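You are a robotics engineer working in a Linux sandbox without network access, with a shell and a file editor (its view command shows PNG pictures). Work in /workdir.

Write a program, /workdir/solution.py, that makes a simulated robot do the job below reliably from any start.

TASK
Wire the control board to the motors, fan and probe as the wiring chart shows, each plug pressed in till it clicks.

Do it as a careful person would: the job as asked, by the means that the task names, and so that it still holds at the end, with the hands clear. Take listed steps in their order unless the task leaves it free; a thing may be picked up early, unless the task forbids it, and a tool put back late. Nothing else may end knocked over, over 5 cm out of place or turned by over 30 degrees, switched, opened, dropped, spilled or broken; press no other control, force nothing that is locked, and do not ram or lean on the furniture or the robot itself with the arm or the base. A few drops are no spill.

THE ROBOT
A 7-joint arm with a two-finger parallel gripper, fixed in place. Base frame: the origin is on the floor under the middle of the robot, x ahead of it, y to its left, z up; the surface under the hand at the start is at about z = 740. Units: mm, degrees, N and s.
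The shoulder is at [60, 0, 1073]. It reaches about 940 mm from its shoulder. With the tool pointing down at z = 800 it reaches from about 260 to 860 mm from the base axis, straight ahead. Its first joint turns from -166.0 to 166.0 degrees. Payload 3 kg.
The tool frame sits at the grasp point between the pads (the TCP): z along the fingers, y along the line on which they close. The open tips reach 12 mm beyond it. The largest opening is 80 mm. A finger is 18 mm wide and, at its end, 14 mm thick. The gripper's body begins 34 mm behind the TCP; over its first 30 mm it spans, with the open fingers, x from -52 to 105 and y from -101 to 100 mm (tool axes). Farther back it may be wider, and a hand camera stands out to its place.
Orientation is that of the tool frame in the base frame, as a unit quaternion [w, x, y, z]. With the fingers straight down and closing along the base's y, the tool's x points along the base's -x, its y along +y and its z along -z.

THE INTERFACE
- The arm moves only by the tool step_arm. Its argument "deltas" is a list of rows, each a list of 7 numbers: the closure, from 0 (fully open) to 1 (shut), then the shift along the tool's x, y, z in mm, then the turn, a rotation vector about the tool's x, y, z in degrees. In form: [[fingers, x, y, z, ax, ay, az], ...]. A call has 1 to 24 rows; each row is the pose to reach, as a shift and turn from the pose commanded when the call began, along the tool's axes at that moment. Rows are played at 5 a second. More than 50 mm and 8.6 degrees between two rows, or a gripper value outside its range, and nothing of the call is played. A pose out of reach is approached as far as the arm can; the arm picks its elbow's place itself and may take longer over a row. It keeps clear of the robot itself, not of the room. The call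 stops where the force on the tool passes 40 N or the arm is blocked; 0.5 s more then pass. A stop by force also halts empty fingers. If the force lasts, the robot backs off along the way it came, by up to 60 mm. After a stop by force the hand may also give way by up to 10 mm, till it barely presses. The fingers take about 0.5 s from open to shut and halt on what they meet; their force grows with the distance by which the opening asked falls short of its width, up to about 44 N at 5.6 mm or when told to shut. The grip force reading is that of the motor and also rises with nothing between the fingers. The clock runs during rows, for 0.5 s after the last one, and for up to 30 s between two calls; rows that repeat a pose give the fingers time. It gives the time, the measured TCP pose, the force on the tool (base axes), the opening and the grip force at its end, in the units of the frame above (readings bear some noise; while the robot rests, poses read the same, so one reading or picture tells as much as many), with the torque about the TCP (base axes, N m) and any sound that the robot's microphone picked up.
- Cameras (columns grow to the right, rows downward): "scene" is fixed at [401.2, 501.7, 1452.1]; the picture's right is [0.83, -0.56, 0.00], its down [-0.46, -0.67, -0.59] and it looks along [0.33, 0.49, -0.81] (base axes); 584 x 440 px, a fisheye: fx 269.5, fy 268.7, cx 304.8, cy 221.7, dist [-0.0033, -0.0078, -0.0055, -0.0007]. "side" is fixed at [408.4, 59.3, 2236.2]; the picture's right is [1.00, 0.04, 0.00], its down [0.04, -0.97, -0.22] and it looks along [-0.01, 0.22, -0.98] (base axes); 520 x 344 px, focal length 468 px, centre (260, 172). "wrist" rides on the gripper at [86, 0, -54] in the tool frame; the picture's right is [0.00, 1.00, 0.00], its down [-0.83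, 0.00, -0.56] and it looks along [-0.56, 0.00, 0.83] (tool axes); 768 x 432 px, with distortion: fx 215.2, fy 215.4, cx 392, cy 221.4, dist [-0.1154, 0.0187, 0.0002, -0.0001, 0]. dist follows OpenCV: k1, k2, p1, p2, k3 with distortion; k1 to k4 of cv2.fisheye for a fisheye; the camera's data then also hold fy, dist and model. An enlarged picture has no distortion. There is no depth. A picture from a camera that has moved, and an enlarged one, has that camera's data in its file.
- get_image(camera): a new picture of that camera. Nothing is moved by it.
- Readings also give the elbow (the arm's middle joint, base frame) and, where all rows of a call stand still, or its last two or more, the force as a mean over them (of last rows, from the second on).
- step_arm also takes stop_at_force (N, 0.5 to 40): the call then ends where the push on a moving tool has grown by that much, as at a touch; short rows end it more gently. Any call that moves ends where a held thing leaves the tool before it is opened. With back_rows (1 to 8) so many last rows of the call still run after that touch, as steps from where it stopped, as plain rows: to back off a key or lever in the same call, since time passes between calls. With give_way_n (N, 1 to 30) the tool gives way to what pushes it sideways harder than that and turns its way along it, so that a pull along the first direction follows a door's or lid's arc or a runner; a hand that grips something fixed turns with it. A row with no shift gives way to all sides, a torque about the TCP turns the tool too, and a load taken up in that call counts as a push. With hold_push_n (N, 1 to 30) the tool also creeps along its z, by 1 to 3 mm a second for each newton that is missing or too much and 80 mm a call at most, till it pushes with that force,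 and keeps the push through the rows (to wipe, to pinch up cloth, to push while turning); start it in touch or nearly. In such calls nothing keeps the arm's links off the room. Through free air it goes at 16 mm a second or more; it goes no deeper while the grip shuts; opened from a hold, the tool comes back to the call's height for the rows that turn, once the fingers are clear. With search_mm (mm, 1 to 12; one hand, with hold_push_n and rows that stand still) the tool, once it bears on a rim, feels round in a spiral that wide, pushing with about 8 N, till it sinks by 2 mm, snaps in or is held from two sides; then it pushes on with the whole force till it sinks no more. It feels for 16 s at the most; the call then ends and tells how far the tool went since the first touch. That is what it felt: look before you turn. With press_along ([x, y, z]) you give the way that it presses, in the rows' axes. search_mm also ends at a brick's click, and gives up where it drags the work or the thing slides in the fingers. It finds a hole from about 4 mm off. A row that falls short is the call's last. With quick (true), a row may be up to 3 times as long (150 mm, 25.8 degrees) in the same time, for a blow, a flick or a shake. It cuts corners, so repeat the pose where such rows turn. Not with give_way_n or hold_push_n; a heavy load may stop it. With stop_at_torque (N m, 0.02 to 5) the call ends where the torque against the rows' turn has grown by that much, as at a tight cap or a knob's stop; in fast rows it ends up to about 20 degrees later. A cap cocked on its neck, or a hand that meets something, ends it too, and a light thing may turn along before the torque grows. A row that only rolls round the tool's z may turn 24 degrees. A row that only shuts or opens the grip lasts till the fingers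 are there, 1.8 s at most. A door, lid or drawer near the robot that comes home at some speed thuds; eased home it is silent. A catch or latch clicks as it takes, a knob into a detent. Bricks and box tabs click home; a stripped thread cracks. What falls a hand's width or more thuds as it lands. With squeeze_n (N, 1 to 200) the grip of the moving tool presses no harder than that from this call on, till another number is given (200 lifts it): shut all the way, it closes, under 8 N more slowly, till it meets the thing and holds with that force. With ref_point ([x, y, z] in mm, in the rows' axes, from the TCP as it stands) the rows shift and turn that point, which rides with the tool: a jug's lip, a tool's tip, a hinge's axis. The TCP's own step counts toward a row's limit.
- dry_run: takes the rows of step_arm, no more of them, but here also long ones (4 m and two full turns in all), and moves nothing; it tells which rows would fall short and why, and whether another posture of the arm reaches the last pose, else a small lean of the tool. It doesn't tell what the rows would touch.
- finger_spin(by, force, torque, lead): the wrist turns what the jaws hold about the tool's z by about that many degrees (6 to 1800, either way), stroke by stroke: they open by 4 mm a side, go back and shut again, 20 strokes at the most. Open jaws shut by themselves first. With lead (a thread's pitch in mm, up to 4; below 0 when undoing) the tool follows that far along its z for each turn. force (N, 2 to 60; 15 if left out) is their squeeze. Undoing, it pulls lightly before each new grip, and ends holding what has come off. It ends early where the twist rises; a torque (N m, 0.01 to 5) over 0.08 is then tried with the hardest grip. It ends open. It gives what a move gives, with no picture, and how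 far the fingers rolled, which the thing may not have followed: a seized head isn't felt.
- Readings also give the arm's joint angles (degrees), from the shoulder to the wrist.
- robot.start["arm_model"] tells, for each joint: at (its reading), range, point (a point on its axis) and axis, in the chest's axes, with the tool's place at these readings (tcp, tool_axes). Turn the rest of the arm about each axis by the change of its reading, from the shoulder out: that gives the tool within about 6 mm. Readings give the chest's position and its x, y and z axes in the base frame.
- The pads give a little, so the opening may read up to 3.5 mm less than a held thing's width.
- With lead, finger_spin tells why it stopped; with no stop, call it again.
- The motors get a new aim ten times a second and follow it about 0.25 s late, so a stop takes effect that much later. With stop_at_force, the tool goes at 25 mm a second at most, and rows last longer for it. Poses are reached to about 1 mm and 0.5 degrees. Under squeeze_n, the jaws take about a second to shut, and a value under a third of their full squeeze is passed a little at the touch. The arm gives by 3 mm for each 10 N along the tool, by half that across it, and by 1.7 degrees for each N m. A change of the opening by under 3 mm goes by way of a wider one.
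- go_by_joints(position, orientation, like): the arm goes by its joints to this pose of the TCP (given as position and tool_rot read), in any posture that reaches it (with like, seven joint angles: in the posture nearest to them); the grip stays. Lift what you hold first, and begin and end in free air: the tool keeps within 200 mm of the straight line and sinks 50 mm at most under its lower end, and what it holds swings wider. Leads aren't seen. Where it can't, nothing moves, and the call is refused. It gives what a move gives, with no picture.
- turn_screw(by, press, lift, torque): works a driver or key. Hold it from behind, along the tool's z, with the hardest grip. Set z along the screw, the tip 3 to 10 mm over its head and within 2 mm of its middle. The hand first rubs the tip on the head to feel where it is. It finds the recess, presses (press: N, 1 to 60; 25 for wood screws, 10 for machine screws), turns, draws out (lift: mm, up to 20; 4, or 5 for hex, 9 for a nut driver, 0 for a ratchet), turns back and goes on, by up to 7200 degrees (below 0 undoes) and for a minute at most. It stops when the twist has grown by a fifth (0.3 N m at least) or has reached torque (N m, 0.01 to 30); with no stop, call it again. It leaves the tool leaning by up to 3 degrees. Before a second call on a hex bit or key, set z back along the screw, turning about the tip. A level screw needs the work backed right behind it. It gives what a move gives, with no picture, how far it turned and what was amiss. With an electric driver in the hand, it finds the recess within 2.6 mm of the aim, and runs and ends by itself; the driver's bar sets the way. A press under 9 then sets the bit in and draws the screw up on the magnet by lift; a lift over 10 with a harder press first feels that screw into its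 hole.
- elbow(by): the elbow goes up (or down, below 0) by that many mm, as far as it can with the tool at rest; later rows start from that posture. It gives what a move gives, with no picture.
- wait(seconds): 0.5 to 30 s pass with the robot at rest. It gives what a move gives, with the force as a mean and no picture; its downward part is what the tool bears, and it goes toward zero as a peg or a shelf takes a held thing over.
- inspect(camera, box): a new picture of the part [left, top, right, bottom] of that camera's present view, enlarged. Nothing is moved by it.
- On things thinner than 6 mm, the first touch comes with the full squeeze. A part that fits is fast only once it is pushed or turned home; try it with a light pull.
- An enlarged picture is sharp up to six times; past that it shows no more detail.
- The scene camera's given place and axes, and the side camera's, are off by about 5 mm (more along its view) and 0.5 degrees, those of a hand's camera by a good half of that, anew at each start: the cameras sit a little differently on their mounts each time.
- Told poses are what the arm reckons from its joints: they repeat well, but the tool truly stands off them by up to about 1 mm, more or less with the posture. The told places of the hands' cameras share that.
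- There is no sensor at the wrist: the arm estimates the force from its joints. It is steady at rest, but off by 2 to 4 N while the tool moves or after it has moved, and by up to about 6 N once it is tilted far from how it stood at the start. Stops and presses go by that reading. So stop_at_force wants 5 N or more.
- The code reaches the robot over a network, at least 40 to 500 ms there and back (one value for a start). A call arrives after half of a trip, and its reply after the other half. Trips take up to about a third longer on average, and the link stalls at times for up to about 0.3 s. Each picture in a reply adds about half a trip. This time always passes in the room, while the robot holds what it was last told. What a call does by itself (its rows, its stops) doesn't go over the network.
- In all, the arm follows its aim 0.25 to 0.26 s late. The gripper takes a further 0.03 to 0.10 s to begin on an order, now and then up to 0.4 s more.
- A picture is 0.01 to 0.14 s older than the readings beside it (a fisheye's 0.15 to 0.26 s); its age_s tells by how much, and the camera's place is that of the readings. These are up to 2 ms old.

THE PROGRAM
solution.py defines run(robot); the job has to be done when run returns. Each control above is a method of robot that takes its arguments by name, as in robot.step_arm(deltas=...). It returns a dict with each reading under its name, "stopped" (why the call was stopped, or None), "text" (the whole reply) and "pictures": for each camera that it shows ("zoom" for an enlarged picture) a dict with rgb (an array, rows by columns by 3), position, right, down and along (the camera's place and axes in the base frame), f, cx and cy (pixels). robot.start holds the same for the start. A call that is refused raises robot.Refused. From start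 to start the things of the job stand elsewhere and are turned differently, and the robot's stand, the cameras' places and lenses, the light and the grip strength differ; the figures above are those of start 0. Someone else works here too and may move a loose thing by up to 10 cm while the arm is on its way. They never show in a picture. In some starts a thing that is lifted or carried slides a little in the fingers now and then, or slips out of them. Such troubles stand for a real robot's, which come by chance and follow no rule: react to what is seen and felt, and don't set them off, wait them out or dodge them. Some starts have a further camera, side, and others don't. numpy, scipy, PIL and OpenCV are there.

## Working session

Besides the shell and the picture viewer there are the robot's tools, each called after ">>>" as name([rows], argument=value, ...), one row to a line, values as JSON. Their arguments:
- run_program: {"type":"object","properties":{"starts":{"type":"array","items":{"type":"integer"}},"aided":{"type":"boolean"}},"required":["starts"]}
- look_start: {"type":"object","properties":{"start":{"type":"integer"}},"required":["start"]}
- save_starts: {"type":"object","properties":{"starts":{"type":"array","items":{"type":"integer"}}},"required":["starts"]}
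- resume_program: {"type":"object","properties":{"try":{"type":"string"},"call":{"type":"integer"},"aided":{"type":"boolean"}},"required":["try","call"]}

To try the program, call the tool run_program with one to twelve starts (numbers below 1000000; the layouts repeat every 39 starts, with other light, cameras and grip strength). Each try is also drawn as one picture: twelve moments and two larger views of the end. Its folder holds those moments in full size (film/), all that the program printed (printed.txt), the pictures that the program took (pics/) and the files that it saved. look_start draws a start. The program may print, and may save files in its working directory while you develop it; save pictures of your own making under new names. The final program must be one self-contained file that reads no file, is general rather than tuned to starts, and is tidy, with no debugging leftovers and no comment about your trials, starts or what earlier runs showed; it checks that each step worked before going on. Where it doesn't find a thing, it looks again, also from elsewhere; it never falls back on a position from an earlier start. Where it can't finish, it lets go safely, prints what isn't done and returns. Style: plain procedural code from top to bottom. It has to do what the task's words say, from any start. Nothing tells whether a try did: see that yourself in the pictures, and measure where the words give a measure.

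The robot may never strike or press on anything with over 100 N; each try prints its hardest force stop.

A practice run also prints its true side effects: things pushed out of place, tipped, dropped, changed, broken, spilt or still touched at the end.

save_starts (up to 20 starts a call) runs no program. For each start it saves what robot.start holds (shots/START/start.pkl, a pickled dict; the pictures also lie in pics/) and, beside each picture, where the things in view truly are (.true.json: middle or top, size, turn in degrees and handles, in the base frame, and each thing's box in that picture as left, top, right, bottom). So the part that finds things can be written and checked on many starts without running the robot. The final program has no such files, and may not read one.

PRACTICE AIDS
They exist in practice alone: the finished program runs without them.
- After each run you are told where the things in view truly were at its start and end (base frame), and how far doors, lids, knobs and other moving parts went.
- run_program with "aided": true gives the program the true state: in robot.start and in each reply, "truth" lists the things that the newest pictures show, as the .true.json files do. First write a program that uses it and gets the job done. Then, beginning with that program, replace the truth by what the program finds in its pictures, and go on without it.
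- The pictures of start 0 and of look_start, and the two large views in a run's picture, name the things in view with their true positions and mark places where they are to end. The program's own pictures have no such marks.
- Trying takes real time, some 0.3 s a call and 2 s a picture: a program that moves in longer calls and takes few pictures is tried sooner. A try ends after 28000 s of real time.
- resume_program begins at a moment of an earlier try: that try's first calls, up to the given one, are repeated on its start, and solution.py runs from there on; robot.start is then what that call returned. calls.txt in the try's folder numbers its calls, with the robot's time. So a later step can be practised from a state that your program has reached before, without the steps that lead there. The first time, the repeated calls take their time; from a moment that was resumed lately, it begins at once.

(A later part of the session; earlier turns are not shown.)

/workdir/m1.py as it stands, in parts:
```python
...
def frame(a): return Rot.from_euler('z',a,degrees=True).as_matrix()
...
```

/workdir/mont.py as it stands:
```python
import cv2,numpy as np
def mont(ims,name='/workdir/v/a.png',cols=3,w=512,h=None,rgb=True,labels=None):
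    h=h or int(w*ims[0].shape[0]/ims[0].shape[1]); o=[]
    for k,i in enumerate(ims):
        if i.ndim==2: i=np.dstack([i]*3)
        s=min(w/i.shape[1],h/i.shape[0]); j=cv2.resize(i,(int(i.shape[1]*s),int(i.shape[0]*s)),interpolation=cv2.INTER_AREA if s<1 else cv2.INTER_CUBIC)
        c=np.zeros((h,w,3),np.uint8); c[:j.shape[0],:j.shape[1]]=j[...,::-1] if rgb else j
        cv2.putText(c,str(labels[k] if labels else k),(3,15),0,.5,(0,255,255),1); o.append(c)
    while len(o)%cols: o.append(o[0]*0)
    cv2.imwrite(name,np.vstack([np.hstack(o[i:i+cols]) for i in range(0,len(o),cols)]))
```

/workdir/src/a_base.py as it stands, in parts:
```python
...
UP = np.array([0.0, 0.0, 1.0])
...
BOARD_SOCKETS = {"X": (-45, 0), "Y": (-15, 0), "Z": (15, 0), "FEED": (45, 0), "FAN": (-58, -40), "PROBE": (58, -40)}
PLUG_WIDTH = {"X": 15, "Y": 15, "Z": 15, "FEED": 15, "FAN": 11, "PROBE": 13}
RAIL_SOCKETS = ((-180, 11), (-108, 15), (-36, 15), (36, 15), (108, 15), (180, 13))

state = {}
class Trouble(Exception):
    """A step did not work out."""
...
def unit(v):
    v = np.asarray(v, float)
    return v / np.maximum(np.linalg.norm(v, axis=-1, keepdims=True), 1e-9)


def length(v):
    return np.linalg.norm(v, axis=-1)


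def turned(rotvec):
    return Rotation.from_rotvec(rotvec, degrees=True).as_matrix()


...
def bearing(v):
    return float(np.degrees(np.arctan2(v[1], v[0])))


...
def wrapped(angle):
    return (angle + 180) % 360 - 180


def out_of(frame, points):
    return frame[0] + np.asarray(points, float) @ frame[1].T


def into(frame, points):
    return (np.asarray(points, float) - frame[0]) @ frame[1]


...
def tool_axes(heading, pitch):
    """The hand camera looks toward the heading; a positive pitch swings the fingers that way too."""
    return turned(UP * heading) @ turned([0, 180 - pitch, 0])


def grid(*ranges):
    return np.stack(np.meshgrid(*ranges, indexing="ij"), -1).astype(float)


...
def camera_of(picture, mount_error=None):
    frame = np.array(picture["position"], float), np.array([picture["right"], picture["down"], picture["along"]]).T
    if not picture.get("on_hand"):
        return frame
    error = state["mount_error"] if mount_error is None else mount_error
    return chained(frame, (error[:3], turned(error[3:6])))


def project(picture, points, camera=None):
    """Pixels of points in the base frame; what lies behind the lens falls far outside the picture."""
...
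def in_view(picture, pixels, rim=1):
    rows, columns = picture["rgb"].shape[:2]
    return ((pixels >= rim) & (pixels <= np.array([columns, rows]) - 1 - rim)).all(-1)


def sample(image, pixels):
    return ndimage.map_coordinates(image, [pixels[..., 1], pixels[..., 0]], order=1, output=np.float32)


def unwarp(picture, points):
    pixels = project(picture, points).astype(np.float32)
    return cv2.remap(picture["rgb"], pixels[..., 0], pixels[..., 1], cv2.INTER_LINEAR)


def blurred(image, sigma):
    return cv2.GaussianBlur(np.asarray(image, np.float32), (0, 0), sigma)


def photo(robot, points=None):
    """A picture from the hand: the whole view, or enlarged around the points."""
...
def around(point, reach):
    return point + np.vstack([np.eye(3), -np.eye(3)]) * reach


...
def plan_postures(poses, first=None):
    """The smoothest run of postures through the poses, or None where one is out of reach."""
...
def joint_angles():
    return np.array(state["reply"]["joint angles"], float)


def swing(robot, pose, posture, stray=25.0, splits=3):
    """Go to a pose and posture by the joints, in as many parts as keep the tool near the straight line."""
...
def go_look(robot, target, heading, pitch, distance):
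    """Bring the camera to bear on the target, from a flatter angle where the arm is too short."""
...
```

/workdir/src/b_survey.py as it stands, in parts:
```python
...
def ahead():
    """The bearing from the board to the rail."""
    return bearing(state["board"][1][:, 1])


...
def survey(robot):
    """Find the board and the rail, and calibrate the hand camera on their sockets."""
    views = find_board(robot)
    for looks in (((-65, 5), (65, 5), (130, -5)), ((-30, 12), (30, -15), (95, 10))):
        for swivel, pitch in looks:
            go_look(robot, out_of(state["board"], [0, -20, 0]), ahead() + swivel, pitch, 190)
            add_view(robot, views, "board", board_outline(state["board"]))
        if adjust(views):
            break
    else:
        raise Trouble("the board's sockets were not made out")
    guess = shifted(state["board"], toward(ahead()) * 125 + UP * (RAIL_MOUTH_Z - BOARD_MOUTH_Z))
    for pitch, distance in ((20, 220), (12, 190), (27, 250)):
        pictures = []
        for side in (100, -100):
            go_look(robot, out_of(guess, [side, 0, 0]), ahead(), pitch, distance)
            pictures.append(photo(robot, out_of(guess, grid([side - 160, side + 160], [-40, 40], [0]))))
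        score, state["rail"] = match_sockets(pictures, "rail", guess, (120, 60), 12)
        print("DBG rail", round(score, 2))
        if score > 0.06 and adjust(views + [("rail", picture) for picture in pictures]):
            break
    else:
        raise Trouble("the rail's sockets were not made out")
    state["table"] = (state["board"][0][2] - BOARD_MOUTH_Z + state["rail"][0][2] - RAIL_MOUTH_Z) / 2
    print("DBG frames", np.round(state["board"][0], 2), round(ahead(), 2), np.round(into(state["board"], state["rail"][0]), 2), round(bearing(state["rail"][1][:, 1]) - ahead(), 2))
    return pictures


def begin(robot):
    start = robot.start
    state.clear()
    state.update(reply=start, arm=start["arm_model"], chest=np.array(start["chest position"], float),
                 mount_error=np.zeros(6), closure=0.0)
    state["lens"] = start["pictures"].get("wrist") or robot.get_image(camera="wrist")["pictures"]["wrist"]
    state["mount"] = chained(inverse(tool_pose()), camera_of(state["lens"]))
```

View /workdir/v/a.png

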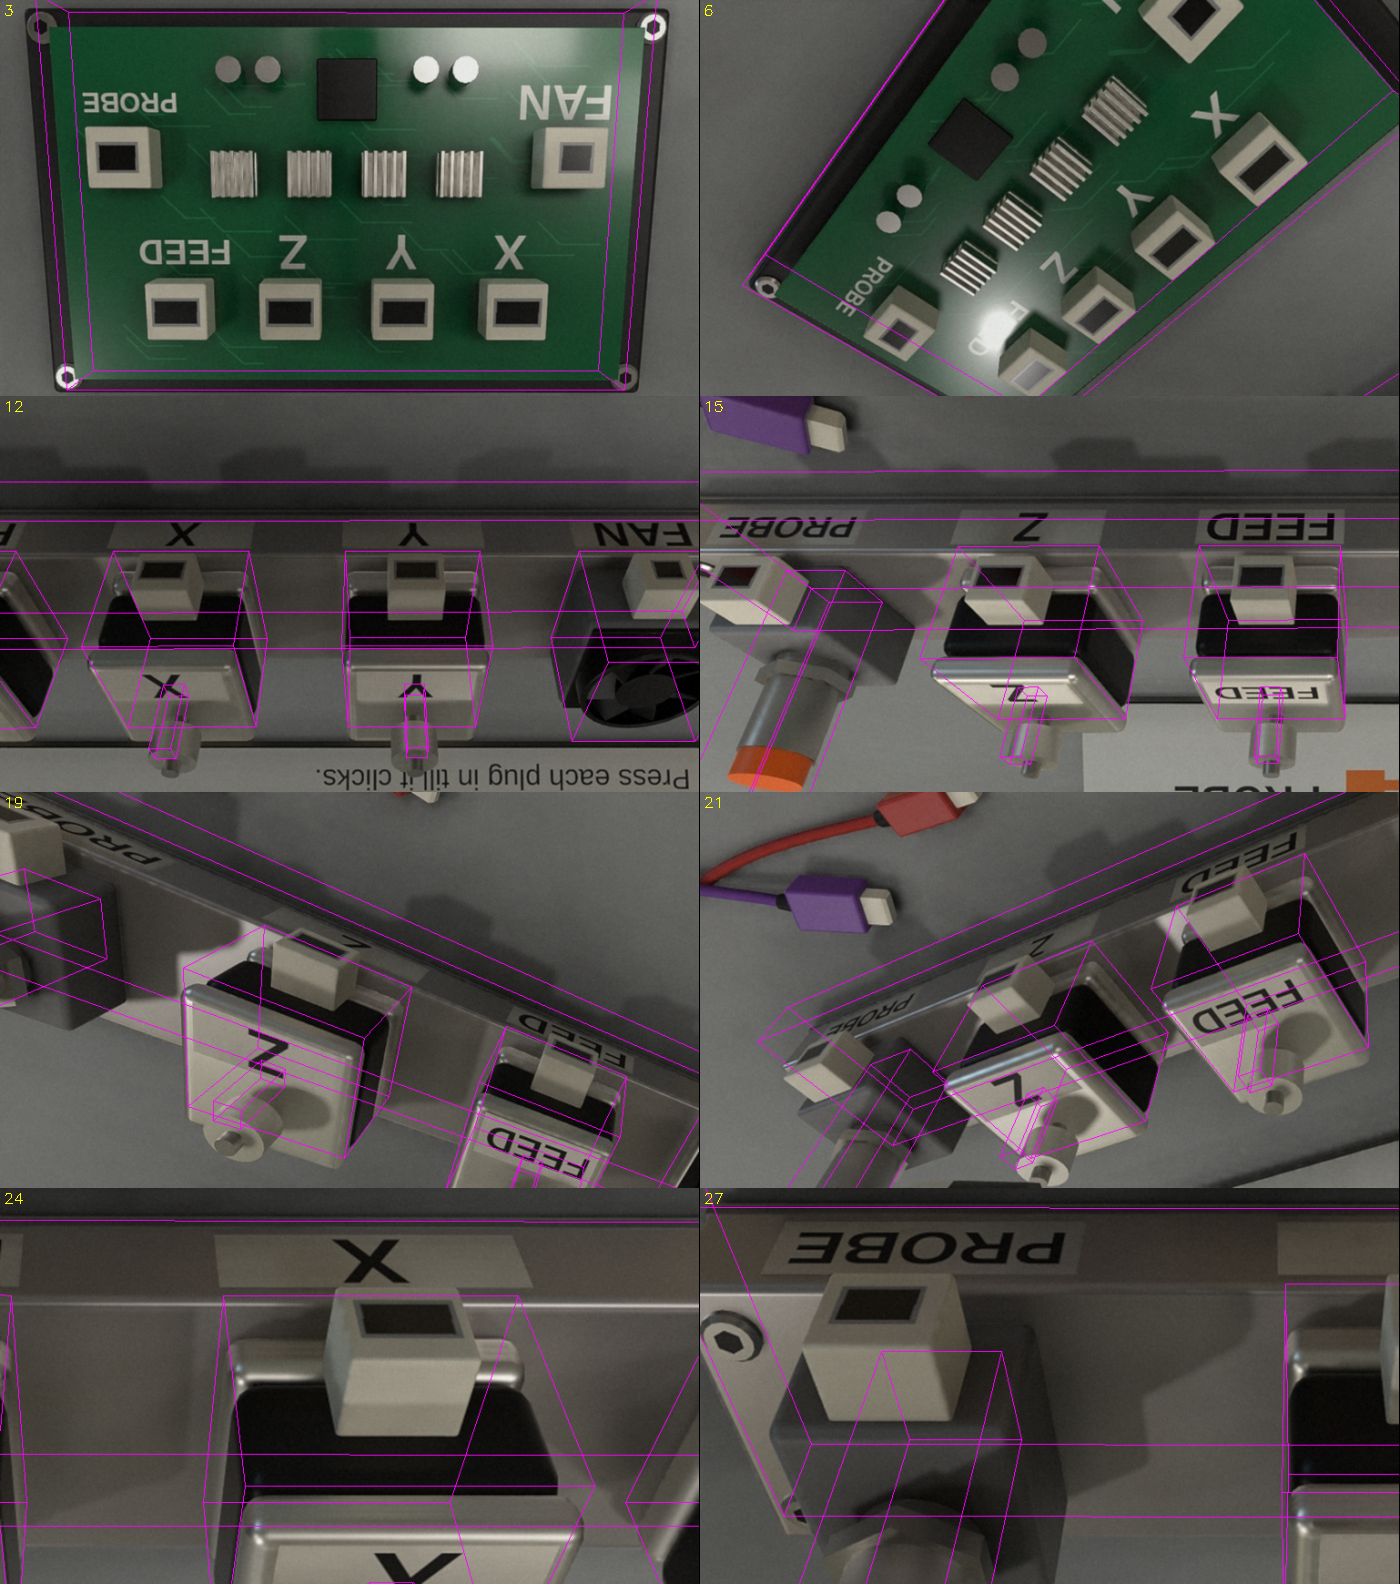

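```bash
cd /workdir && cat > t1.py <<'E'
import pickle
from mont import *
exec(open('src/a_base.py').read()); exec(open('src/b_survey.py').read())
np.set_printoptions(precision=2,suppress=True,linewidth=170)
H=np.array([47,130,218,272,0,23,152])
for s in (2,5,9,13,20,29):
    st,o=pickle.load(open(f'runs/007_start{s}/out.pkl','rb')); state.update(st)
    ims=[]
    for side in (-1,1):
        cells=out_of(state['board'],grid(np.arange(0,500)*side,np.arange(-150,110),[-23])[:,:,0]); ims.append(unwarp(o[side],cells))
    im=np.vstack([i[90:] for i in ims]); w=np.median(im.reshape(-1,3),0); 
    h,sa,v=cv2.cvtColor((im/(w/w.mean())).astype(np.float32),cv2.COLOR_RGB2HSV).transpose(2,0,1)
    k=np.abs(wrapped(h[...,None]-H[:6])).argmin(-1); txt=''
    for i in range(6):
        m=cv2.erode(((k==i)&(sa>.2)).astype(np.uint8),np.ones((7,7)))>0
        txt+=f" | {np.percentile(wrapped(h[m]-H[i])+H[i],[3,97]).round().astype(int)} s{np.percentile(sa[m],5):.2f}"
    p=ims[0][5:60,160:168]; h,sa,v=cv2.cvtColor((p/(w/w.mean())).astype(np.float32),cv2.COLOR_RGB2HSV).transpose(2,0,1)
    print(s,w,txt,'pcb',np.median(h).round(),np.median(sa).round(2))
o=pickle.load(open('runs/006_start0/out.pkl','rb')); b=[p for p in o if 'tool' in p]
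for k,(x,y) in {0:(380,200),3:(380,200),3.1:(440,200),3.2:(230,200),11:(380,200),11.1:(230,200),19:(380,250),19.1:(230,250),4:(380,310),4.1:(200,200)}.items():
    c=b[int(k)]['rgb'][y-6:y+6,x-6:x+6].reshape(-1,3); print(k,c.mean(0),c.std(0))
E
python t1.py; python - <<'E'
import pickle
s=pickle.load(open('/workdir/shots/0/start.pkl','rb')); print(s['arm_model']); print(s['tool_rot'])
E
head -30 runs/007_start2/calls.txt | cut -c1-200
```

```text
2 [128. 126. 119.]  | [44 48] s0.60 | [134 136] s0.41 | [219 221] s0.52 | [266 273] s0.36 | [0 5] s0.59 | [17 22] s0.45 pcb 141.0 0.56
5 [163. 153. 137.]  | [44 51] s0.33 | [131 136] s0.33 | [219 222] s0.44 | [271 275] s0.44 | [2 4] s0.46 | [17 23] s0.43 pcb 132.0 0.12
9 [156. 153. 144.]  | [44 49] s0.55 | [134 138] s0.42 | [217 221] s0.51 | [273 276] s0.29 | [3 4] s0.65 | [18 22] s0.50 pcb 114.0 0.08
13 [134. 134. 132.]  | [45 47] s0.50 | [130 137] s0.33 | [219 222] s0.45 | [269 275] s0.44 | [1 4] s0.44 | [14 19] s0.35 pcb 128.0 0.11
20 [169. 173. 166.]  | [45 48] s0.48 | [130 134] s0.33 | [218 221] s0.41 | [270 275] s0.42 | [2 5] s0.41 | [19 25] s0.51 pcb 131.0 0.12
29 [143. 135. 124.]  | [44 48] s0.54 | [127 135] s0.32 | [218 221] s0.48 | [269 274] s0.33 | [2 5] s0.59 | [17 23] s0.47 pcb 142.0 0.58
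0 [ 79.74 119.65  86.19] [1.81 2.07 2.02]
3 [14.58 29.52 17.85] [1.64 1.6  1.8 ]
3.1 [ 9.64 18.89  9.51] [2.03 2.5  2.1 ]
3.2 [13.51 16.44 14.42] [1.72 1.86 1.85]
11 [45.99 39.71 14.02] [1.79 1.78 1.66]
11.1 [16.08 18.51 17.01] [2.09 2.07 2.01]
19 [16.62 24.85 39.9 ] [1.86 1.98 2.  ]
19.1 [17.49 19.67 18.12] [1.74 1.93 1.68]
4 [68.85 85.28 67.16] [2.11 2.93 2.18]
4.1 [32.51 31.22 28.01] [2.03 2.12 1.92]
{'at': [60.06, -8.93, 0.21, 137.63, 0.06, 51.36, 60.26], 'range': [[-164.0, 164.0], [-99.0, 99.0], [-164.0, 164.0], [6.0, 174.0], [-164.0, 164.0], [-33.0, 179.0], [-209.0, 119.0]], 'point': [[60.0, 0.0, 0.0], [60.0, 0.0, 0.0], [35.5, -42.5, 312.2], [75.9, 28.3, 325.0], [250.2, 333.2, 149.3], [250.2, 333.2, 149.3], [293.9, 409.5, 42.2]], 'axis': [[0.0, 0.0, 1.0], [-0.8666, 0.4991, 0.0], [-0.0775, -0.1346, 0.9879], [-0.8683, 0.496, -0.0006], [0.3874, 0.6775, -0.6252], [-0.868, 0.4966, 0.0003], [-0.0007, -0.0007, -1.0]], 'slides': [False, False, False, False, False, False, False], 'tcp': [293.8, 409.5, -57.8], 'tool_axes': [[-1.0, 0.0005, 0.0007], [0.0005, 1.0, -0.0007], [-0.0007, -0.0007, -1.0]]}
[0.0, 0.0, 1.0, 0.0]
1 2.1 s go_by_joints
2 2.4 s inspect
3 5.5 s go_by_joints
4 5.8 s inspect
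5 10.3 s go_by_joints
6 10.5 s inspect
7 12.8 s go_by_joints
8 13.0 s inspect
9 16.8 s go_by_joints
10 16.9 s inspect
11 19.5 s go_by_joints
12 19.7 s inspect
13 22.8 s go_by_joints
14 22.9 s inspect
15 24.4 s go_by_joints
16 25.8 s go_by_joints
17 26.0 s get_image
18 28.4 s go_by_joints
19 29.9 s go_by_joints
20 30.1 s get_image
```

```bash
cd /workdir && cat > src/c_leads.py <<'E'
# ---------------------------------------------------------------- seeing the leads
# A plug's frame sits amid its body: x toward the nose, y across its width, z out of its broad face.

def disc(size):
    return cv2.getStructuringElement(cv2.MORPH_ELLIPSE, (size, size))


def depth_in(mask):
    return cv2.distanceTransform(mask.astype(np.uint8), cv2.DIST_L2, cv2.DIST_MASK_PRECISE)


def tints(rgb):
    """For each pixel, the number of the lead whose colour it has, or -1."""
    hue, saturation, value = cv2.cvtColor(blurred(rgb / state["white"], 0.8), cv2.COLOR_RGB2HSV).transpose(2, 0, 1)
    off = np.abs(wrapped(hue[..., None] - state["hues"]))
    return np.where((saturation > 0.23) & (saturation * value > 6) & (off.min(-1) < 22), off.argmin(-1), -1)


def leads_on(pictures, cells):
    """The leads' tints on a level grid of 1 mm cells, and how far each cell lies within its lead."""
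    tint = np.full(cells.shape[:2], -1)
    for picture in pictures:
        tint = np.where(in_view(picture, project(picture, cells), 3), tints(unwarp(picture, cells)), tint)
    return tint, sum(depth_in(tint == number) for number in range(len(NAMES)))


def clutter_of(cells, tint, depth):
    """Points on the tops of the cables and plugs that lie on the table."""
    plugs = cv2.dilate((depth > 4.2).astype(np.uint8), disc(11)) > 0
    tops = np.dstack([cells[..., :2], state["table"] + np.where(plugs, 10.0, 4.0)])
    return tops[::2, ::2][tint[::2, ::2] >= 0], tint[::2, ::2][tint[::2, ::2] >= 0]


def overview(robot, sides=(-1, 1), variant=0):
    """A map of the leads around the board, from above; each variant looks from another place."""
    board = state["board"]
    level = state["table"] + 5 - board[0][2]
    x, y = ((0, -30), (110, -70), (-110, 0))[variant % 3]
    go_look(robot, out_of(board, [x, y, level]), ahead(), -24, 400)
    pictures = [photo(robot, out_of(board, grid([-20 * side, 520 * side], [-180, 130], [level]))) for side in sides]
    cells = out_of(board, grid(np.arange(-540, 541), np.arange(-190, 190), [level])[:, :, 0])
    colours = np.max([unwarp(picture, cells) for picture in pictures], 0).astype(np.float32)
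    table = np.median(colours[::4, 60:290:4][colours[::4, 60:290:4].any(-1)], 0)
    state["white"] = table / table.mean()
    tint, depth = leads_on(pictures, cells)
    return {"cells": cells, "tint": tint, "depth": depth, "picture": pictures[0]}


def rough_plugs(table, name):
    """Frames of the thick ends of a lead in the map, the clearest first."""
    mine = table["tint"] == NAMES.index(name)
    points, depth = table["cells"][mine], table["depth"][mine]
    x, y, _ = into(state["board"], points).T
    left = np.where(((np.abs(x) < 84) & (y > -90) & (y < 28)) | ((np.abs(x) < 260) & (y > 122)), 0, depth)
    plugs = []
    while len(plugs) < 4 and left.max(initial=0) > 4.2:
        body = (length(points - points[left.argmax()]) < 16) & (depth > 3.2)
        middle = points[body].mean(0)
        distance = length(points - middle)
        cable = points[(distance > 17) & (distance < 38)]
        if len(cable) > 15:
            plugs.append((middle, turned(UP * bearing(middle - cable.mean(0)))))
        left[distance < 25] = 0
    return plugs


def plug_sight(picture, name, near):
    """The plug nearest to a point in a picture: a map of the distance from its outline (mm) and the ray to it."""
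    camera = camera_of(picture)
    scale = length(near - camera[0]) / picture["f"]
    mask = (tints(picture["rgb"]) == NAMES.index(name)).astype(np.uint8)
    mask = cv2.morphologyEx(cv2.medianBlur(mask, 5), cv2.MORPH_CLOSE, disc(7)) > 0
    depth = depth_in(mask)
    count, _, _, middles = cv2.connectedComponentsWithStats((depth * scale > 3.4).astype(np.uint8))
    if count < 2:
        raise Trouble("no plug shows where it was expected")
    middle = min(middles[1:], key=lambda pixel: length(pixel - project(picture, near)))
    ray = unit(camera[1] @ np.r_[(middle - [picture["cx"], picture["cy"]]) / picture["f"], 1])
    outline = blurred(np.where(mask, 0.5 - depth, depth_in(~mask) - 0.5), 1.5) * scale
    return {"picture": picture, "camera": camera, "ray": ray, "outline": outline}


def body_edges(width):
    """Points along the twelve edges of a plug's body, less its rounding, and the two faces that meet at each."""
    points, faces = [], []
    for along, first, second in (np.roll(np.eye(3), k, 0) for k in range(3)):
        for a, b, share in grid([-1, 1], [-1, 1], np.linspace(-0.85, 0.85, 6)).reshape(-1, 3):
            points.append(along * share + first * a + second * b)
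            faces.append([first * a, second * b])
    return np.array(points) * (np.array([10, width / 2, 5]) - ROUNDING), np.array(faces)


def fit_plug(sights, width, frames, stiffness=1e-3):
    """Fit each frame to the plug's outlines, held back by a stiffness per shift and turn: (misfit, frame)."""
    points, faces = body_edges(width)
    places, axes = np.array([frame[0] for frame in frames]), np.array([frame[1] for frame in frames])
    moved = np.zeros((len(frames), 6))

    def gaps(points):
        world = places[:, None] + points @ axes.transpose(0, 2, 1)
        pixels = [project(sight["picture"], world, sight["camera"]) for sight in sights]
        return np.hstack([np.where(in_view(sight["picture"], seen), sample(sight["outline"], seen) + ROUNDING, 1.0)
                          for sight, seen in zip(sights, pixels)])

    def on_outline(sight):
        lens = np.einsum("nij,ni->nj", axes, sight["camera"][0] - places)
        return np.einsum("pfj,npj->npf", faces, lens[:, None] - points).prod(2) < 0

    for tolerance in np.geomspace(3, 0.25, 16):
        gap, used = gaps(points), np.hstack([on_outline(sight) for sight in sights])
        nudged = [points + way * 0.1 for way in np.eye(3)] + [points @ turned(way * 0.1).T for way in np.eye(3)]
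        slope = np.stack([(gaps(other) - gap) / 0.1 for other in nudged], 1)
        weighted = slope * (used / (1 + (gap / tolerance) ** 2) ** 2)[:, None]
        system = weighted @ slope.transpose(0, 2, 1) + np.diag(stiffness + np.repeat([0.02, 0.002], 3))
        step = -np.linalg.solve(system, weighted @ gap[..., None] + (moved * stiffness)[..., None])[..., 0]
        step /= np.maximum(1, np.abs(step / np.repeat([3, 12], 3)).max(1, keepdims=True))
        moved += step
        places, axes = places + np.einsum("nij,nj->ni", axes, step[:, :3]), axes @ turned(step[:, 3:])
    misfit = (np.minimum(np.abs(gaps(points)), 1) * used).sum(1) / used.sum(1)
    best = misfit.argmin()
    return float(misfit[best]), (places[best], axes[best])


def nose_first(sights, frame):
    """The same body, with x toward the pale nose rather than the black boot, and z upward."""
    end = grid([12.5, 14], [-1.5, 0, 1.5], [0]).reshape(-1, 3)
    front, back = (sum(sample(sight["picture"]["rgb"].min(2), project(sight["picture"], out_of(frame, end * way))).mean()
                       for sight in sights) for way in (1, -1))
    axes = frame[1] * ([1, 1, 1] if front > back else [-1, -1, 1])
    return frame[0], axes * ([1, 1, 1] if axes[2, 2] > 0 else [1, -1, -1])


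def plug_pose(sights, width):
    """The plug's frame from one or more sights: (misfit, frame). It lies flat unless the outlines say otherwise."""
    lens, ray = sights[-1]["camera"][0], sights[-1]["ray"]
    middle = lens + ray * (state["table"] + 5 - lens[2]) / ray[2]
    if len(sights) > 1:
        across = [np.eye(3) - np.outer(sight["ray"], sight["ray"]) for sight in sights]
        middle = np.linalg.solve(sum(across), sum(a @ sight["camera"][0] for a, sight in zip(across, sights)))
    level = np.array([0, 0, 0 if len(sights) > 1 else 1e4, 1e4, 1e4, 0])
    flat = fit_plug(sights, width, [(middle, turned(UP * yaw)) for yaw in range(0, 180, 20)], level)
    if len(sights) > 1:
        turns = Rotation.from_euler("ZYX", grid(range(0, 180, 30), [-35, 0, 35], [-45, 0, 45, 90]).reshape(-1, 3), True)
        free = fit_plug(sights, width, [flat[1]] + [(middle, axes) for axes in turns.as_matrix()])
        DBG("fit", flat[0], free[0], free[1][0], free[1][1][2])
        if free[0] < 0.7 * flat[0] - 0.02:
            flat = free
    return flat[0], nose_first(sights, flat[1])


E
python - <<'E'
import re
s=open('/workdir/src/a_base.py').read()
s=s.replace('''RAIL_SOCKETS = (''','''NAMES = list(BOARD_SOCKETS)
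ROUNDING = 0.8
RAIL_SOCKETS = (''')
open('/workdir/src/a_base.py','w').write(s)
s=open('/workdir/src/b_survey.py').read()
s=re.sub(r'print\("DBG ',r'DBG("',s)
s=s.replace("for looks in (((-65, 5), (65, 5), (130, -5)), ((-30, 12), (30, -15), (95, 10))):","for looks in (((-70, -40), (0, 15), (90, -40), (160, -15)), ((-30, 12), (30, -25), (95, 10))):")
s=s.replace('mount_error=np.zeros(6), closure=0.0)','mount_error=np.zeros(6), closure=0.0, white=np.ones(3), hues=np.array([46, 134, 220, 272, 3, 20]))')
open('/workdir/src/b_survey.py','w').write(s)
E
cat > src/dbg.py <<'E'
import pickle
def DBG(*a):
    with np.printoptions(precision=2,suppress=True,linewidth=200), open('dbg.txt','a') as f:
        print(f"[{state.get('calls',0)} {state['reply'].get('clock')}]",*[round(float(x),2) if isinstance(x,(float,np.floating)) else x for x in a],file=f)


E
cat > e6.py <<'E'
def run(robot):
    begin(robot); survey(robot)
    t=overview(robot); out=[]
    for name in NAMES:
        for p in rough_plugs(t,name):
            h=bearing(p[1][:,0])+180; ax=tool_axes(h,-30)
            poses=[(p[0]+UP*120+ax[:,1]*90*np.sign(ax[:,1]@(state['chest']-p[0])),ax),(p[0]+UP*70,ax)]
            plan=plan_postures(poses,joint_angles())
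            DBG(name,into(state['board'],p[0]),h-ahead(),plan and plan[-1])
            if not plan: continue
            pics=[]
            for q,a in zip(poses,plan):
                swing(robot,q,a); pics.append(photo(robot,around(p[0],45)))
            out.append((name,p,pics))
    pickle.dump((state,out,t),open('out.pkl','wb'))
E
cat src/a_base.py src/dbg.py src/b_survey.py src/c_leads.py e6.py > solution.py; python -c "import solution"
```

```text
(no output)
```

>>> run_program(starts=[2,5,13,29])

```text
start 2: the program ran to its end; ended at 116 s after 82 calls; force stops 0; side effects: none; picture: runs/008_start2/film.png
truly, at the start (base frame, mm): yellow lead middle [602.0, 165.0, 742.0]; yellow plug middle [542.0, 290.0, 745.0], turned 26.0 degrees; yellow plug middle [662.0, 40.0, 745.0], turned -154.0 degrees; green lead middle [75.0, 559.0, 742.0]; green plug middle [-5.0, 672.0, 745.0], turned 36.0 degrees; green plug middle [159.0, 449.0, 745.0], turned -144.0 degrees; blue lead middle [297.0, 566.0, 742.0]; blue plug middle [173.0, 628.0, 745.0], turned 65.0 degrees; blue plug middle [424.0, 509.0, 745.0], turned -115.0 degrees; purple lead middle [480.0, 175.0, 742.0]; purple plug middle [365.0, 253.0, 745.0], turned 56.0 degrees; purple plug middle [595.0, 98.0, 745.0], turned -124.0 degrees; red lead middle [660.0, 312.0, 742.0]; red plug middle [563.0, 410.0, 745.0], turned 44.0 degrees; red plug middle [755.0, 211.0, 745.0], turned -136.0 degrees; orange lead middle [275.0, 705.0, 742.0]
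truly, at the end (base frame, mm): yellow lead middle [602.0, 165.0, 742.0]; yellow plug middle [542.0, 290.0, 745.0], turned 26.0 degrees; yellow plug middle [662.0, 40.0, 745.0], turned -154.0 degrees; green lead middle [75.0, 559.0, 742.0]; green plug middle [-5.0, 672.0, 745.0], turned 36.0 degrees; green plug middle [159.0, 449.0, 745.0], turned -144.0 degrees; blue lead middle [297.0, 566.0, 742.0]; blue plug middle [173.0, 628.0, 745.0], turned 65.0 degrees; blue plug middle [424.0, 509.0, 745.0], turned -115.0 degrees; purple lead middle [480.0, 175.0, 742.0]; purple plug middle [365.0, 253.0, 745.0], turned 56.0 degrees; purple plug middle [595.0, 98.0, 745.0], turned -124.0 degrees; red lead middle [660.0, 312.0, 742.0]; red plug middle [563.0, 410.0, 745.0], turned 44.0 degrees; red plug middle [755.0, 211.0, 745.0], turned -136.0 degrees; orange lead middle [275.0, 705.0, 742.0]

start 5: the program ran to its end; ended at 110 s after 83 calls; force stops 0; side effects: none; picture: runs/008_start5/film.png
truly, at the start (base frame, mm): yellow lead middle [349.0, -298.0, 742.0]; yellow plug middle [335.0, -160.0, 745.0], turned 6.0 degrees; yellow plug middle [363.0, -435.0, 745.0], turned -174.0 degrees; green lead middle [373.0, 237.0, 743.0]; green plug middle [412.0, 369.0, 745.0], turned -13.0 degrees; green plug middle [340.0, 103.0, 745.0], turned 169.0 degrees; blue lead middle [392.0, 238.0, 742.0]; blue plug middle [352.0, 371.0, 745.0], turned 13.0 degrees; blue plug middle [431.0, 106.0, 745.0], turned -170.0 degrees; purple lead middle [467.0, -329.0, 743.0]; purple plug middle [505.0, -196.0, 745.0], turned -15.0 degrees; purple plug middle [431.0, -463.0, 745.0], turned 166.0 degrees; red lead middle [450.0, -354.0, 742.0]; red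 plug middle [410.0, -223.0, 745.0], turned 9.0 degrees; red plug middle [491.0, -486.0, 745.0], turned -167.0 degrees; orange lead middle [545.0, 147.0, 742.0]
truly, at the end (base frame, mm): yellow lead middle [349.0, -298.0, 742.0]; yellow plug middle [335.0, -160.0, 745.0], turned 6.0 degrees; green lead middle [373.0, 237.0, 743.0]; green plug middle [412.0, 369.0, 745.0], turned -13.0 degrees; green plug middle [340.0, 103.0, 745.0], turned 169.0 degrees; blue lead middle [392.0, 238.0, 742.0]; blue plug middle [352.0, 371.0, 745.0], turned 13.0 degrees; blue plug middle [431.0, 106.0, 745.0], turned -170.0 degrees; purple lead middle [467.0, -329.0, 743.0]; purple plug middle [505.0, -196.0, 745.0], turned -15.0 degrees; red lead middle [450.0, -354.0, 742.0]; red plug middle [410.0, -223.0, 745.0], turned 9.0 degrees; orange lead middle [545.0, 147.0, 742.0]; orange plug middle [511.0, 282.0, 745.0], turned 13.0 degrees; orange plug middle [573.0, 11.0, 745.0], turned -167.0 degrees; wiring chart middle [837.0, -177.0, 873.0], turned -88.0 degrees

start 13: the program ran to its end; ended at 136 s after 84 calls; force stops 0; side effects: none; picture: runs/008_start13/film.png
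truly, at the start (base frame, mm): yellow lead middle [636.0, 86.0, 743.0]; yellow plug middle [510.0, 144.0, 745.0], turned 69.0 degrees; yellow plug middle [760.0, 25.0, 745.0], turned -116.0 degrees; green lead middle [152.0, 478.0, 742.0]; green plug middle [66.0, 587.0, 745.0], turned 39.0 degrees; green plug middle [242.0, 373.0, 745.0], turned -141.0 degrees; blue lead middle [202.0, 450.0, 742.0]; blue plug middle [125.0, 565.0, 745.0], turned 35.0 degrees; blue plug middle [284.0, 338.0, 745.0], turned -145.0 degrees; purple lead middle [583.0, 95.0, 742.0]; purple plug middle [486.0, 194.0, 745.0], turned 49.0 degrees; purple plug middle [679.0, -5.0, 745.0], turned -135.0 degrees; red lead middle [659.0, 189.0, 742.0]; red plug middle [590.0, 309.0, 745.0], turned 29.0 degrees; red plug middle [725.0, 67.0, 745.0], turned -151.0 degrees; orange lead middle [364.0, 560.0, 742.0]
truly, at the end (base frame, mm): yellow lead middle [636.0, 86.0, 743.0]; yellow plug middle [510.0, 144.0, 745.0], turned 69.0 degrees; yellow plug middle [760.0, 25.0, 745.0], turned -116.0 degrees; green lead middle [152.0, 478.0, 742.0]; green plug middle [66.0, 587.0, 745.0], turned 39.0 degrees; green plug middle [242.0, 373.0, 745.0], turned -141.0 degrees; blue lead middle [202.0, 450.0, 742.0]; blue plug middle [125.0, 565.0, 745.0], turned 35.0 degrees; blue plug middle [284.0, 338.0, 745.0], turned -145.0 degrees; purple lead middle [583.0, 95.0, 742.0]; purple plug middle [486.0, 194.0, 745.0], turned 49.0 degrees; purple plug middle [679.0, -5.0, 745.0], turned -135.0 degrees; red lead middle [659.0, 189.0, 742.0]; red plug middle [725.0, 67.0, 745.0], turned -151.0 degrees; orange lead middle [364.0, 560.0, 742.0]; orange plug middle [271.0, 662.0, 745.0], turned 41.0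 degrees

start 29: the program ran to its end; ended at 124 s after 78 calls; force stops 0; side effects: none; picture: runs/008_start29/film.png
truly, at the start (base frame, mm): yellow lead middle [645.0, 212.0, 742.0]; yellow plug middle [559.0, 321.0, 745.0], turned 40.0 degrees; yellow plug middle [731.0, 104.0, 745.0], turned -141.0 degrees; green lead middle [192.0, 707.0, 742.0]; green plug middle [109.0, 818.0, 745.0], turned 38.0 degrees; green plug middle [278.0, 599.0, 745.0], turned -142.0 degrees; blue lead middle [252.0, 673.0, 742.0]; blue plug middle [182.0, 793.0, 745.0], turned 31.0 degrees; blue plug middle [326.0, 556.0, 745.0], turned -149.0 degrees; purple lead middle [597.0, 275.0, 743.0]; purple plug middle [464.0, 308.0, 745.0], turned 72.0 degrees; purple plug middle [734.0, 270.0, 745.0], turned -84.0 degrees; red lead middle [728.0, 351.0, 742.0]; red plug middle [605.0, 415.0, 745.0], turned 62.0 degrees; red plug middle [849.0, 284.0, 745.0], turned -118.0 degrees; orange lead middle [399.0, 696.0, 742.0]
truly, at the end (base frame, mm): yellow lead middle [645.0, 212.0, 742.0]; yellow plug middle [559.0, 321.0, 745.0], turned 40.0 degrees; yellow plug middle [731.0, 104.0, 745.0], turned -141.0 degrees; green lead middle [192.0, 707.0, 742.0]; green plug middle [109.0, 818.0, 745.0], turned 38.0 degrees; green plug middle [278.0, 599.0, 745.0], turned -142.0 degrees; blue lead middle [252.0, 673.0, 742.0]; blue plug middle [182.0, 793.0, 745.0], turned 31.0 degrees; blue plug middle [326.0, 556.0, 745.0], turned -149.0 degrees; purple lead middle [597.0, 275.0, 743.0]; purple plug middle [464.0, 308.0, 745.0], turned 72.0 degrees; purple plug middle [734.0, 270.0, 745.0], turned -84.0 degrees; red lead middle [728.0, 351.0, 742.0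]; red plug middle [605.0, 415.0, 745.0], turned 62.0 degrees; red plug middle [849.0, 284.0, 745.0], turned -118.0 degrees; orange lead middle [399.0, 696.0, 742.0]
```

```bash
cd /workdir && grep -hE "adjust|frames" runs/008*/dbg.txt; grep -h None runs/008*/dbg.txt; cat > dev.py <<'E'
import glob,pickle,json,time,sys
from mont import *
for f in sorted(glob.glob('/workdir/src/[a-z]_*.py')): exec(compile(open(f).read(),f,'exec'))
np.set_printoptions(precision=2,suppress=True,linewidth=190)
LOG=[]
def DBG(*a): LOG.append(a)
def draw_plug(p,fr,w,im=None,col=(255,0,255)):
    im=p['rgb'].copy() if im is None else im
    for b in ((-10,10,-w/2,w/2,-5,5),(10,17,-w/2+1.5,w/2-1.5,-3.5,3.5)):
        px=(project(p,out_of(fr,grid(b[:2],b[2:4],b[4:]).reshape(8,3)))*16).astype(int)
        for i in range(8):
            for j in (1,2,4):
                if not i&j: cv2.line(im,tuple(px[i]),tuple(px[i|j]),col,1,cv2.LINE_AA,4)
    return im
def truths(s):
    T=[]
    for f in glob.glob(f'/workdir/shots/{s%39}/pics/*.true.json'):
        t=json.load(open(f)); T+=t['things'] if isinstance(t,dict) else t
    return T
E
cat > t1.py <<'E'
exec(open('dev.py').read())
ims=[]
for s in (2,5,13,29):
    st,out,t=pickle.load(open(f'runs/008_start{s}/out.pkl','rb')); state.update(st); T=[a for a in truths(s) if 'plug' in a['name']]
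    for name,p,pics in out:
        t0=time.time(); S=[plug_sight(q,name,p[0]) for q in pics]
        m1,f1=plug_pose(S[:1],PLUG_WIDTH[name]); m,f=plug_pose(S,PLUG_WIDTH[name])
        c=out_of(f,[3.5,0,0]); a=min(T,key=lambda a:length(a['centre']-c)); L=LOG[-1]
        e=(c-a['centre'])@f[1]
        print(s,name,f'{m1:.2f} flat {L[1]:.2f} free {L[2]:.2f} z {L[3][2]:.1f} tilt',np.degrees(L[4][:2]).round(1),'err',e.round(1) if length(e)<20 else '-',round(wrapped(bearing(f[1][:,0])-a['yaw']-90),1),'rough',round(wrapped(bearing(p[1][:,0])-bearing(f[1][:,0]))))
        ims.append((m,draw_plug(pics[1],f,PLUG_WIDTH[name])))
print(time.time()-t0)
ims.sort(key=lambda a:-a[0]); mont([a[1] for a in ims[:6]],cols=3,w=600)
E
python t1.py
```

```text
[0 17.3] adjust [144, 107, 140, 127, 120] 0.2 [ 0.43 -0.71 -1.1  -0.04 -0.03  0.74]
[0 24.6] adjust [144, 114, 144, 125, 120, 83, 87] 0.19 [ 0.45 -0.53 -1.14  0.01  0.06  0.03]
[0 24.6] frames [433.63 333.86 768.96] 44.99 [ -0.02 120.34   7.61] 0.04
[0 14.2] adjust [144, 128, 144, 143, 120] 0.13 [-3.86 -0.76 -2.77  0.23 -0.29  0.35]
[0 20.3] adjust [144, 132, 142, 143, 120, 96, 96] 0.15 [-3.73 -0.53 -2.79  0.29 -0.3   0.16]
[0 20.3] frames [395.48 439.1  768.59] 44.83 [ -0.23 120.83   7.42] -0.04
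[0 20.3] adjust [144, 106, 144, 142, 120] 0.16 [-1.88  2.82 -1.04 -0.12  0.15  0.5 ]
[0 27.2] adjust [144, 110, 144, 144, 120, 95, 95] 0.17 [-1.61  3.18 -1.01 -0.02  0.11  0.27]
[0 27.2] frames [468.2  510.82 769.09] 44.93 [ -0.31 120.41   7.47] 0.02
[0 18.4] adjust [144, 90, 144, 143, 117] 0.2 [ 1.27 -1.84  1.39 -0.41  0.15 -0.11]
[0 24.4] adjust [144, 88, 144, 143, 117, 93, 91] 0.2 [ 0.97 -1.61  1.41 -0.35  0.23 -0.03]
[0 24.4] frames [490.36 -71.2  768.47] -0.05 [ -0.01 120.46   7.75] 0.03
2 X 0.32 flat 0.32 free 0.25 z 744.9 tilt [-5.3  5.9] err [0.3 1.3 1. ] -0.8 rough -1
2 X 0.33 flat 0.35 free 0.24 z 744.6 tilt [ 8.2 10.5] err [-0.9 -0.8  0.6] -0.6 rough 2
2 Y 0.29 flat 0.26 free 0.25 z 744.6 tilt [-8.5 -0.1] err [0.1 0.9 0.1] 0.4 rough 3
2 Y 0.27 flat 0.28 free 0.23 z 745.1 tilt [7.9 2.5] err [-0.8 -0.6 -0.6] 0.2 rough -3
2 Z 0.30 flat 0.33 free 0.33 z 744.7 tilt [-19.9  -5.5] err [0.8 0.7 1.4] -0.9 rough -1
2 Z 0.27 flat 0.28 free 0.22 z 745.5 tilt [9.7 5.2] err [-1.5  0.   0.1] -0.3 rough 1
2 FEED 0.29 flat 0.26 free 0.21 z 744.9 tilt [ 9.5 -1.7] err [0.7 0.8 0.4] -0.0 rough 2
2 FEED 0.27 flat 0.27 free 0.23 z 745.9 tilt [7.7 3.8] err [-1.3 -0.3  0.6] 0.1 rough -2
2 FAN 0.30 flat 0.30 free 0.22 z 742.2 tilt [-6.8  4.9] err [-0.  -0.1 -1.6] -0.7 rough -3
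2 FAN 0.28 flat 0.27 free 0.22 z 746.1 tilt [10.2  5.1] err [-0.6 -1.1  0.9] -0.1 rough 3
2 PROBE 0.35 flat 0.36 free 0.25 z 745.1 tilt [-9.4  5.3] err - -23.1 rough -3
2 PROBE 0.35 flat 0.31 free 0.22 z 745.1 tilt [7.9 7.3] err - -22.5 rough 3
5 X 0.30 flat 0.30 free 0.23 z 746.6 tilt [-5.9  6.1] err [-0.9  0.7  2.4] -0.2 rough 2
5 X 0.35 flat 0.34 free 0.25 z 746.3 tilt [5.7 7.2] err [ 1.2 -1.1  2.3] -0.1 rough -2
5 Y 0.28 flat 0.29 free 0.25 z 746.5 tilt [-10.2   0.3] err [-1.4  0.6  1.4] 0.7 rough 2
5 Y 0.29 flat 0.26 free 0.24 z 746.3 tilt [ 7.8 -0.1] err [2.  0.1 1.1] -0.2 rough -3
5 Z 0.30 flat 0.31 free 0.28 z 746.0 tilt [-8.3  2.7] err [-2.   1.   0.8] 0.1 rough 0
5 Z 0.31 flat 0.28 free 0.21 z 744.9 tilt [9.1 4.3] err [ 1.3 -0.8  0.5] -0.4 rough 0
5 FEED 0.35 flat 0.31 free 0.26 z 746.5 tilt [-9.1  2.3] err [-1.5 -0.   1.2] 0.5 rough -3
5 FEED 0.32 flat 0.28 free 0.25 z 745.4 tilt [11.2  3.8] err [0.9 0.  0.9] 0.3 rough 1
5 FAN 0.30 flat 0.30 free 0.22 z 744.9 tilt [-5.4  4.9] err [-1.1  1.   0.4] 0.5 rough 0
5 FAN 0.33 flat 0.28 free 0.24 z 745.8 tilt [2.5 4.4] err [ 0.6 -1.2  1.4] -0.2 rough 0
5 PROBE 0.32 flat 0.33 free 0.24 z 746.5 tilt [-6.8  8.6] err - 24.8 rough -2
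5 PROBE 0.35 flat 0.35 free 0.25 z 745.3 tilt [6.6 7.9] err - 3.2 rough 3
13 X 0.30 flat 0.30 free 0.21 z 746.9 tilt [ 2.9 -8.1] err [-1.7 -0.9  2.2] 0.7 rough 0
13 X 0.32 flat 0.34 free 0.24 z 746.8 tilt [-6.6 -8.7] err [1.5 0.8 2.8] 0.9 rough -1
13 Y 0.28 flat 0.28 free 0.25 z 746.4 tilt [-9.3  0. ] err [-0.5 -1.3  1.2] 0.4 rough 2
13 Y 0.30 flat 0.25 free 0.22 z 745.8 tilt [9.1 2.7] err [0.1 0.9 0.7] 0.5 rough -2
13 Z 0.30 flat 0.28 free 0.21 z 745.0 tilt [-9.5  5.7] err [-0.1 -1.1  0.2] 0.2 rough 1
13 Z 0.30 flat 0.29 free 0.23 z 745.2 tilt [8.8 3.5] err [-0.6  1.1  0.8] 0.3 rough -2
13 FEED 0.31 flat 0.28 free 0.23 z 745.3 tilt [-10.   -4.4] err [-0.8 -1.4  1. ] -0.2 rough 0
13 FEED 0.31 flat 0.27 free 0.23 z 746.2 tilt [10.9  5.1] err [0.8 2.  1.5] -0.2 rough -1
13 FAN 0.33 flat 0.29 free 0.23 z 746.4 tilt [-8.  5.] err [ 0.  -1.5  1.7] 1.2 rough -5
13 FAN 0.34 flat 0.32 free 0.24 z 746.8 tilt [8.8 6.6] err [-0.2  1.6  2.1] 0.3 rough 3
13 PROBE 0.35 flat 0.34 free 0.26 z 746.5 tilt [7.  8.4] err - -169.3 rough 6
13 PROBE 0.33 flat 0.33 free 0.23 z 745.7 tilt [-5.4  9.2] err - 6.3 rough -3
29 X 0.28 flat 0.29 free 0.23 z 747.1 tilt [-6.2  6.5] err [ 0.3 -0.9  2.8] -0.3 rough 0
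29 X 0.28 flat 0.29 free 0.22 z 746.0 tilt [3.9 7.3] err [-0.7  1.7  1.3] -0.4 rough 1
29 Y 0.27 flat 0.28 free 0.24 z 746.9 tilt [-10.3   0.5] err [ 0.3 -0.9  1.5] -0.2 rough 1
29 Z 0.27 flat 0.26 free 0.23 z 746.6 tilt [-9.6  1.2] err [-0.3 -0.9  1.3] 0.1 rough 2
29 Z 0.26 flat 0.28 free 0.22 z 746.0 tilt [6.6 4.7] err [-0.7  1.2  0.7] 0.4 rough -2
29 FEED 0.32 flat 0.28 free 0.21 z 745.9 tilt [-8.  -5.4] err [1.4 0.6 1.2] 0.0 rough -3
29 FEED 0.27 flat 0.25 free 0.20 z 746.6 tilt [-8.1  0.6] err [-0.5 -1.5  1.6] 0.2 rough 2
29 FAN 0.27 flat 0.24 free 0.19 z 746.2 tilt [-5.5  4.8] err [-0.  -1.5  1.3] -0.7 rough -2
29 FAN 0.28 flat 0.25 free 0.22 z 746.6 tilt [5.1 4.8] err [-0.2  1.3  1.7] -0.7 rough 1
29 PROBE 0.29 flat 0.33 free 0.24 z 746.2 tilt [-5.5  7.9] err - 10.8 rough -3
29 PROBE 0.27 flat 0.29 free 0.24 z 745.7 tilt [3.4 7.6] err - 11.1 rough 2
0.2731447219848633
```

View /workdir/v/a.png

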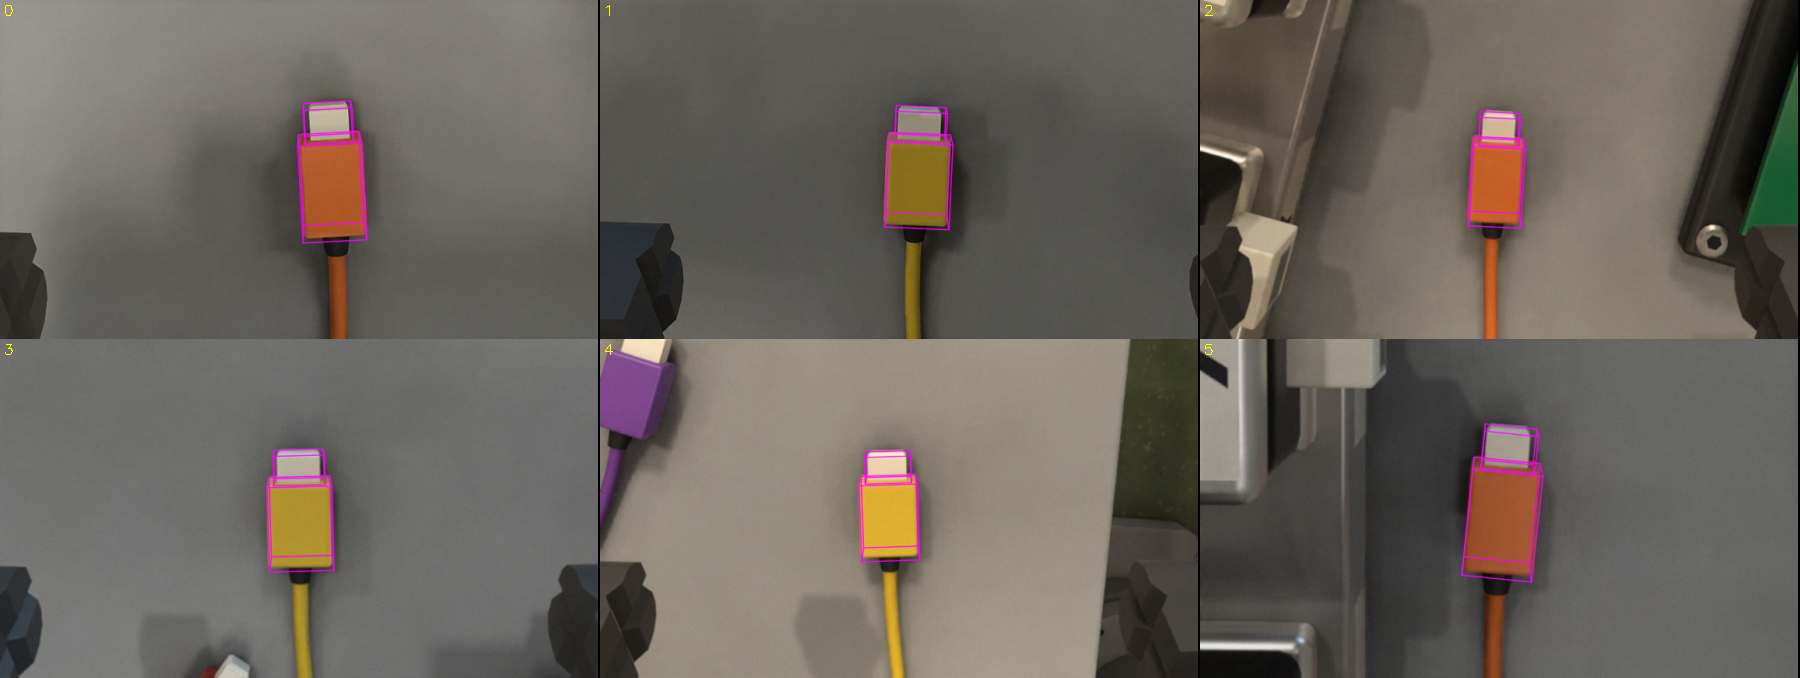

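```bash
cd /workdir && python - <<'E'
s=open('/workdir/src/c_leads.py').read()
s=s.replace('''    depth = depth_in(mask)
    count,''','''    colourful = np.ptp(blurred(picture["rgb"] / state["white"], 0.8), axis=2)
    mask &= (depth_in(mask) > 3) | (colourful > 0.55 * cv2.dilate(colourful, disc(7)))
    depth = depth_in(mask)
    count,''')
open('/workdir/src/c_leads.py','w').write(s)
E
cat > t1.py <<'E'
exec(open('dev.py').read())
R=[];G=[]
for s in (2,5,13,29):
    st,out,t=pickle.load(open(f'runs/008_start{s}/out.pkl','rb')); state.update(st)
    for name,p,pics in out:
        S=[plug_sight(q,name,p[0]) for q in pics]
        m,f=plug_pose(S,PLUG_WIDTH[name]); L=LOG[-1]
        R.append([L[1],L[2],f[0][2],L[3][2],*np.abs(np.degrees(L[4][:2]))])
        pts,faces=body_edges(PLUG_WIDTH[name]); g=[]
        for q in S:
            used=np.einsum('pfj,pj->pf',faces,into(f,q['camera'][0])-pts).prod(1)<0
            d=sample(q['outline'],project(q['picture'],out_of(f,pts)))+ROUNDING
            d=np.where(used,d,np.nan).reshape(3,4,6); g+=list(np.nanmean(np.clip(d,-1,1),(1,2)))
        G.append(g)
R=np.array(R); print(R.mean(0),R.std(0),R.max(0)); print(np.nanmean(G,0),np.nanstd(G,0)); print(d.reshape(12,6))
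q=S[0]; ims=[]
for q in S:
    im=q['picture']['rgb'].copy(); im[np.abs(q['outline'])<.1]=255; ims.append(im[130:300,280:480])
mont(ims,cols=2,w=500)
E
python t1.py 2>/dev/null
```

```text
[  0.25   0.23 745.51 745.6    9.53   0.87] [0.03 0.03 0.77 0.85 2.29 0.64] [  0.34   0.29 746.88 747.21  12.61   2.88]
[-0.04  0.3   0.39  0.02  0.15  0.46] [0.04 0.07 0.08 0.04 0.06 0.12]
[[  nan   nan   nan   nan   nan   nan]
 [-0.01 -0.03 -0.05 -0.04  0.01  0.03]
 [  nan   nan   nan   nan   nan   nan]
 [-0.04  0.    0.04 -0.06 -0.04  0.  ]
 [  nan   nan   nan   nan   nan   nan]
 [  nan   nan   nan   nan   nan   nan]
 [ 0.2   0.14  0.14  0.18  0.19  0.17]
 [ 0.16  0.06  0.04  0.05  0.07  0.08]
 [  nan   nan   nan   nan   nan   nan]
 [ 0.41  1.52  1.44  1.48  1.4   0.06]
 [-0.19 -0.13 -0.18 -0.25 -0.17 -0.08]
 [  nan   nan   nan   nan   nan   nan]]
```

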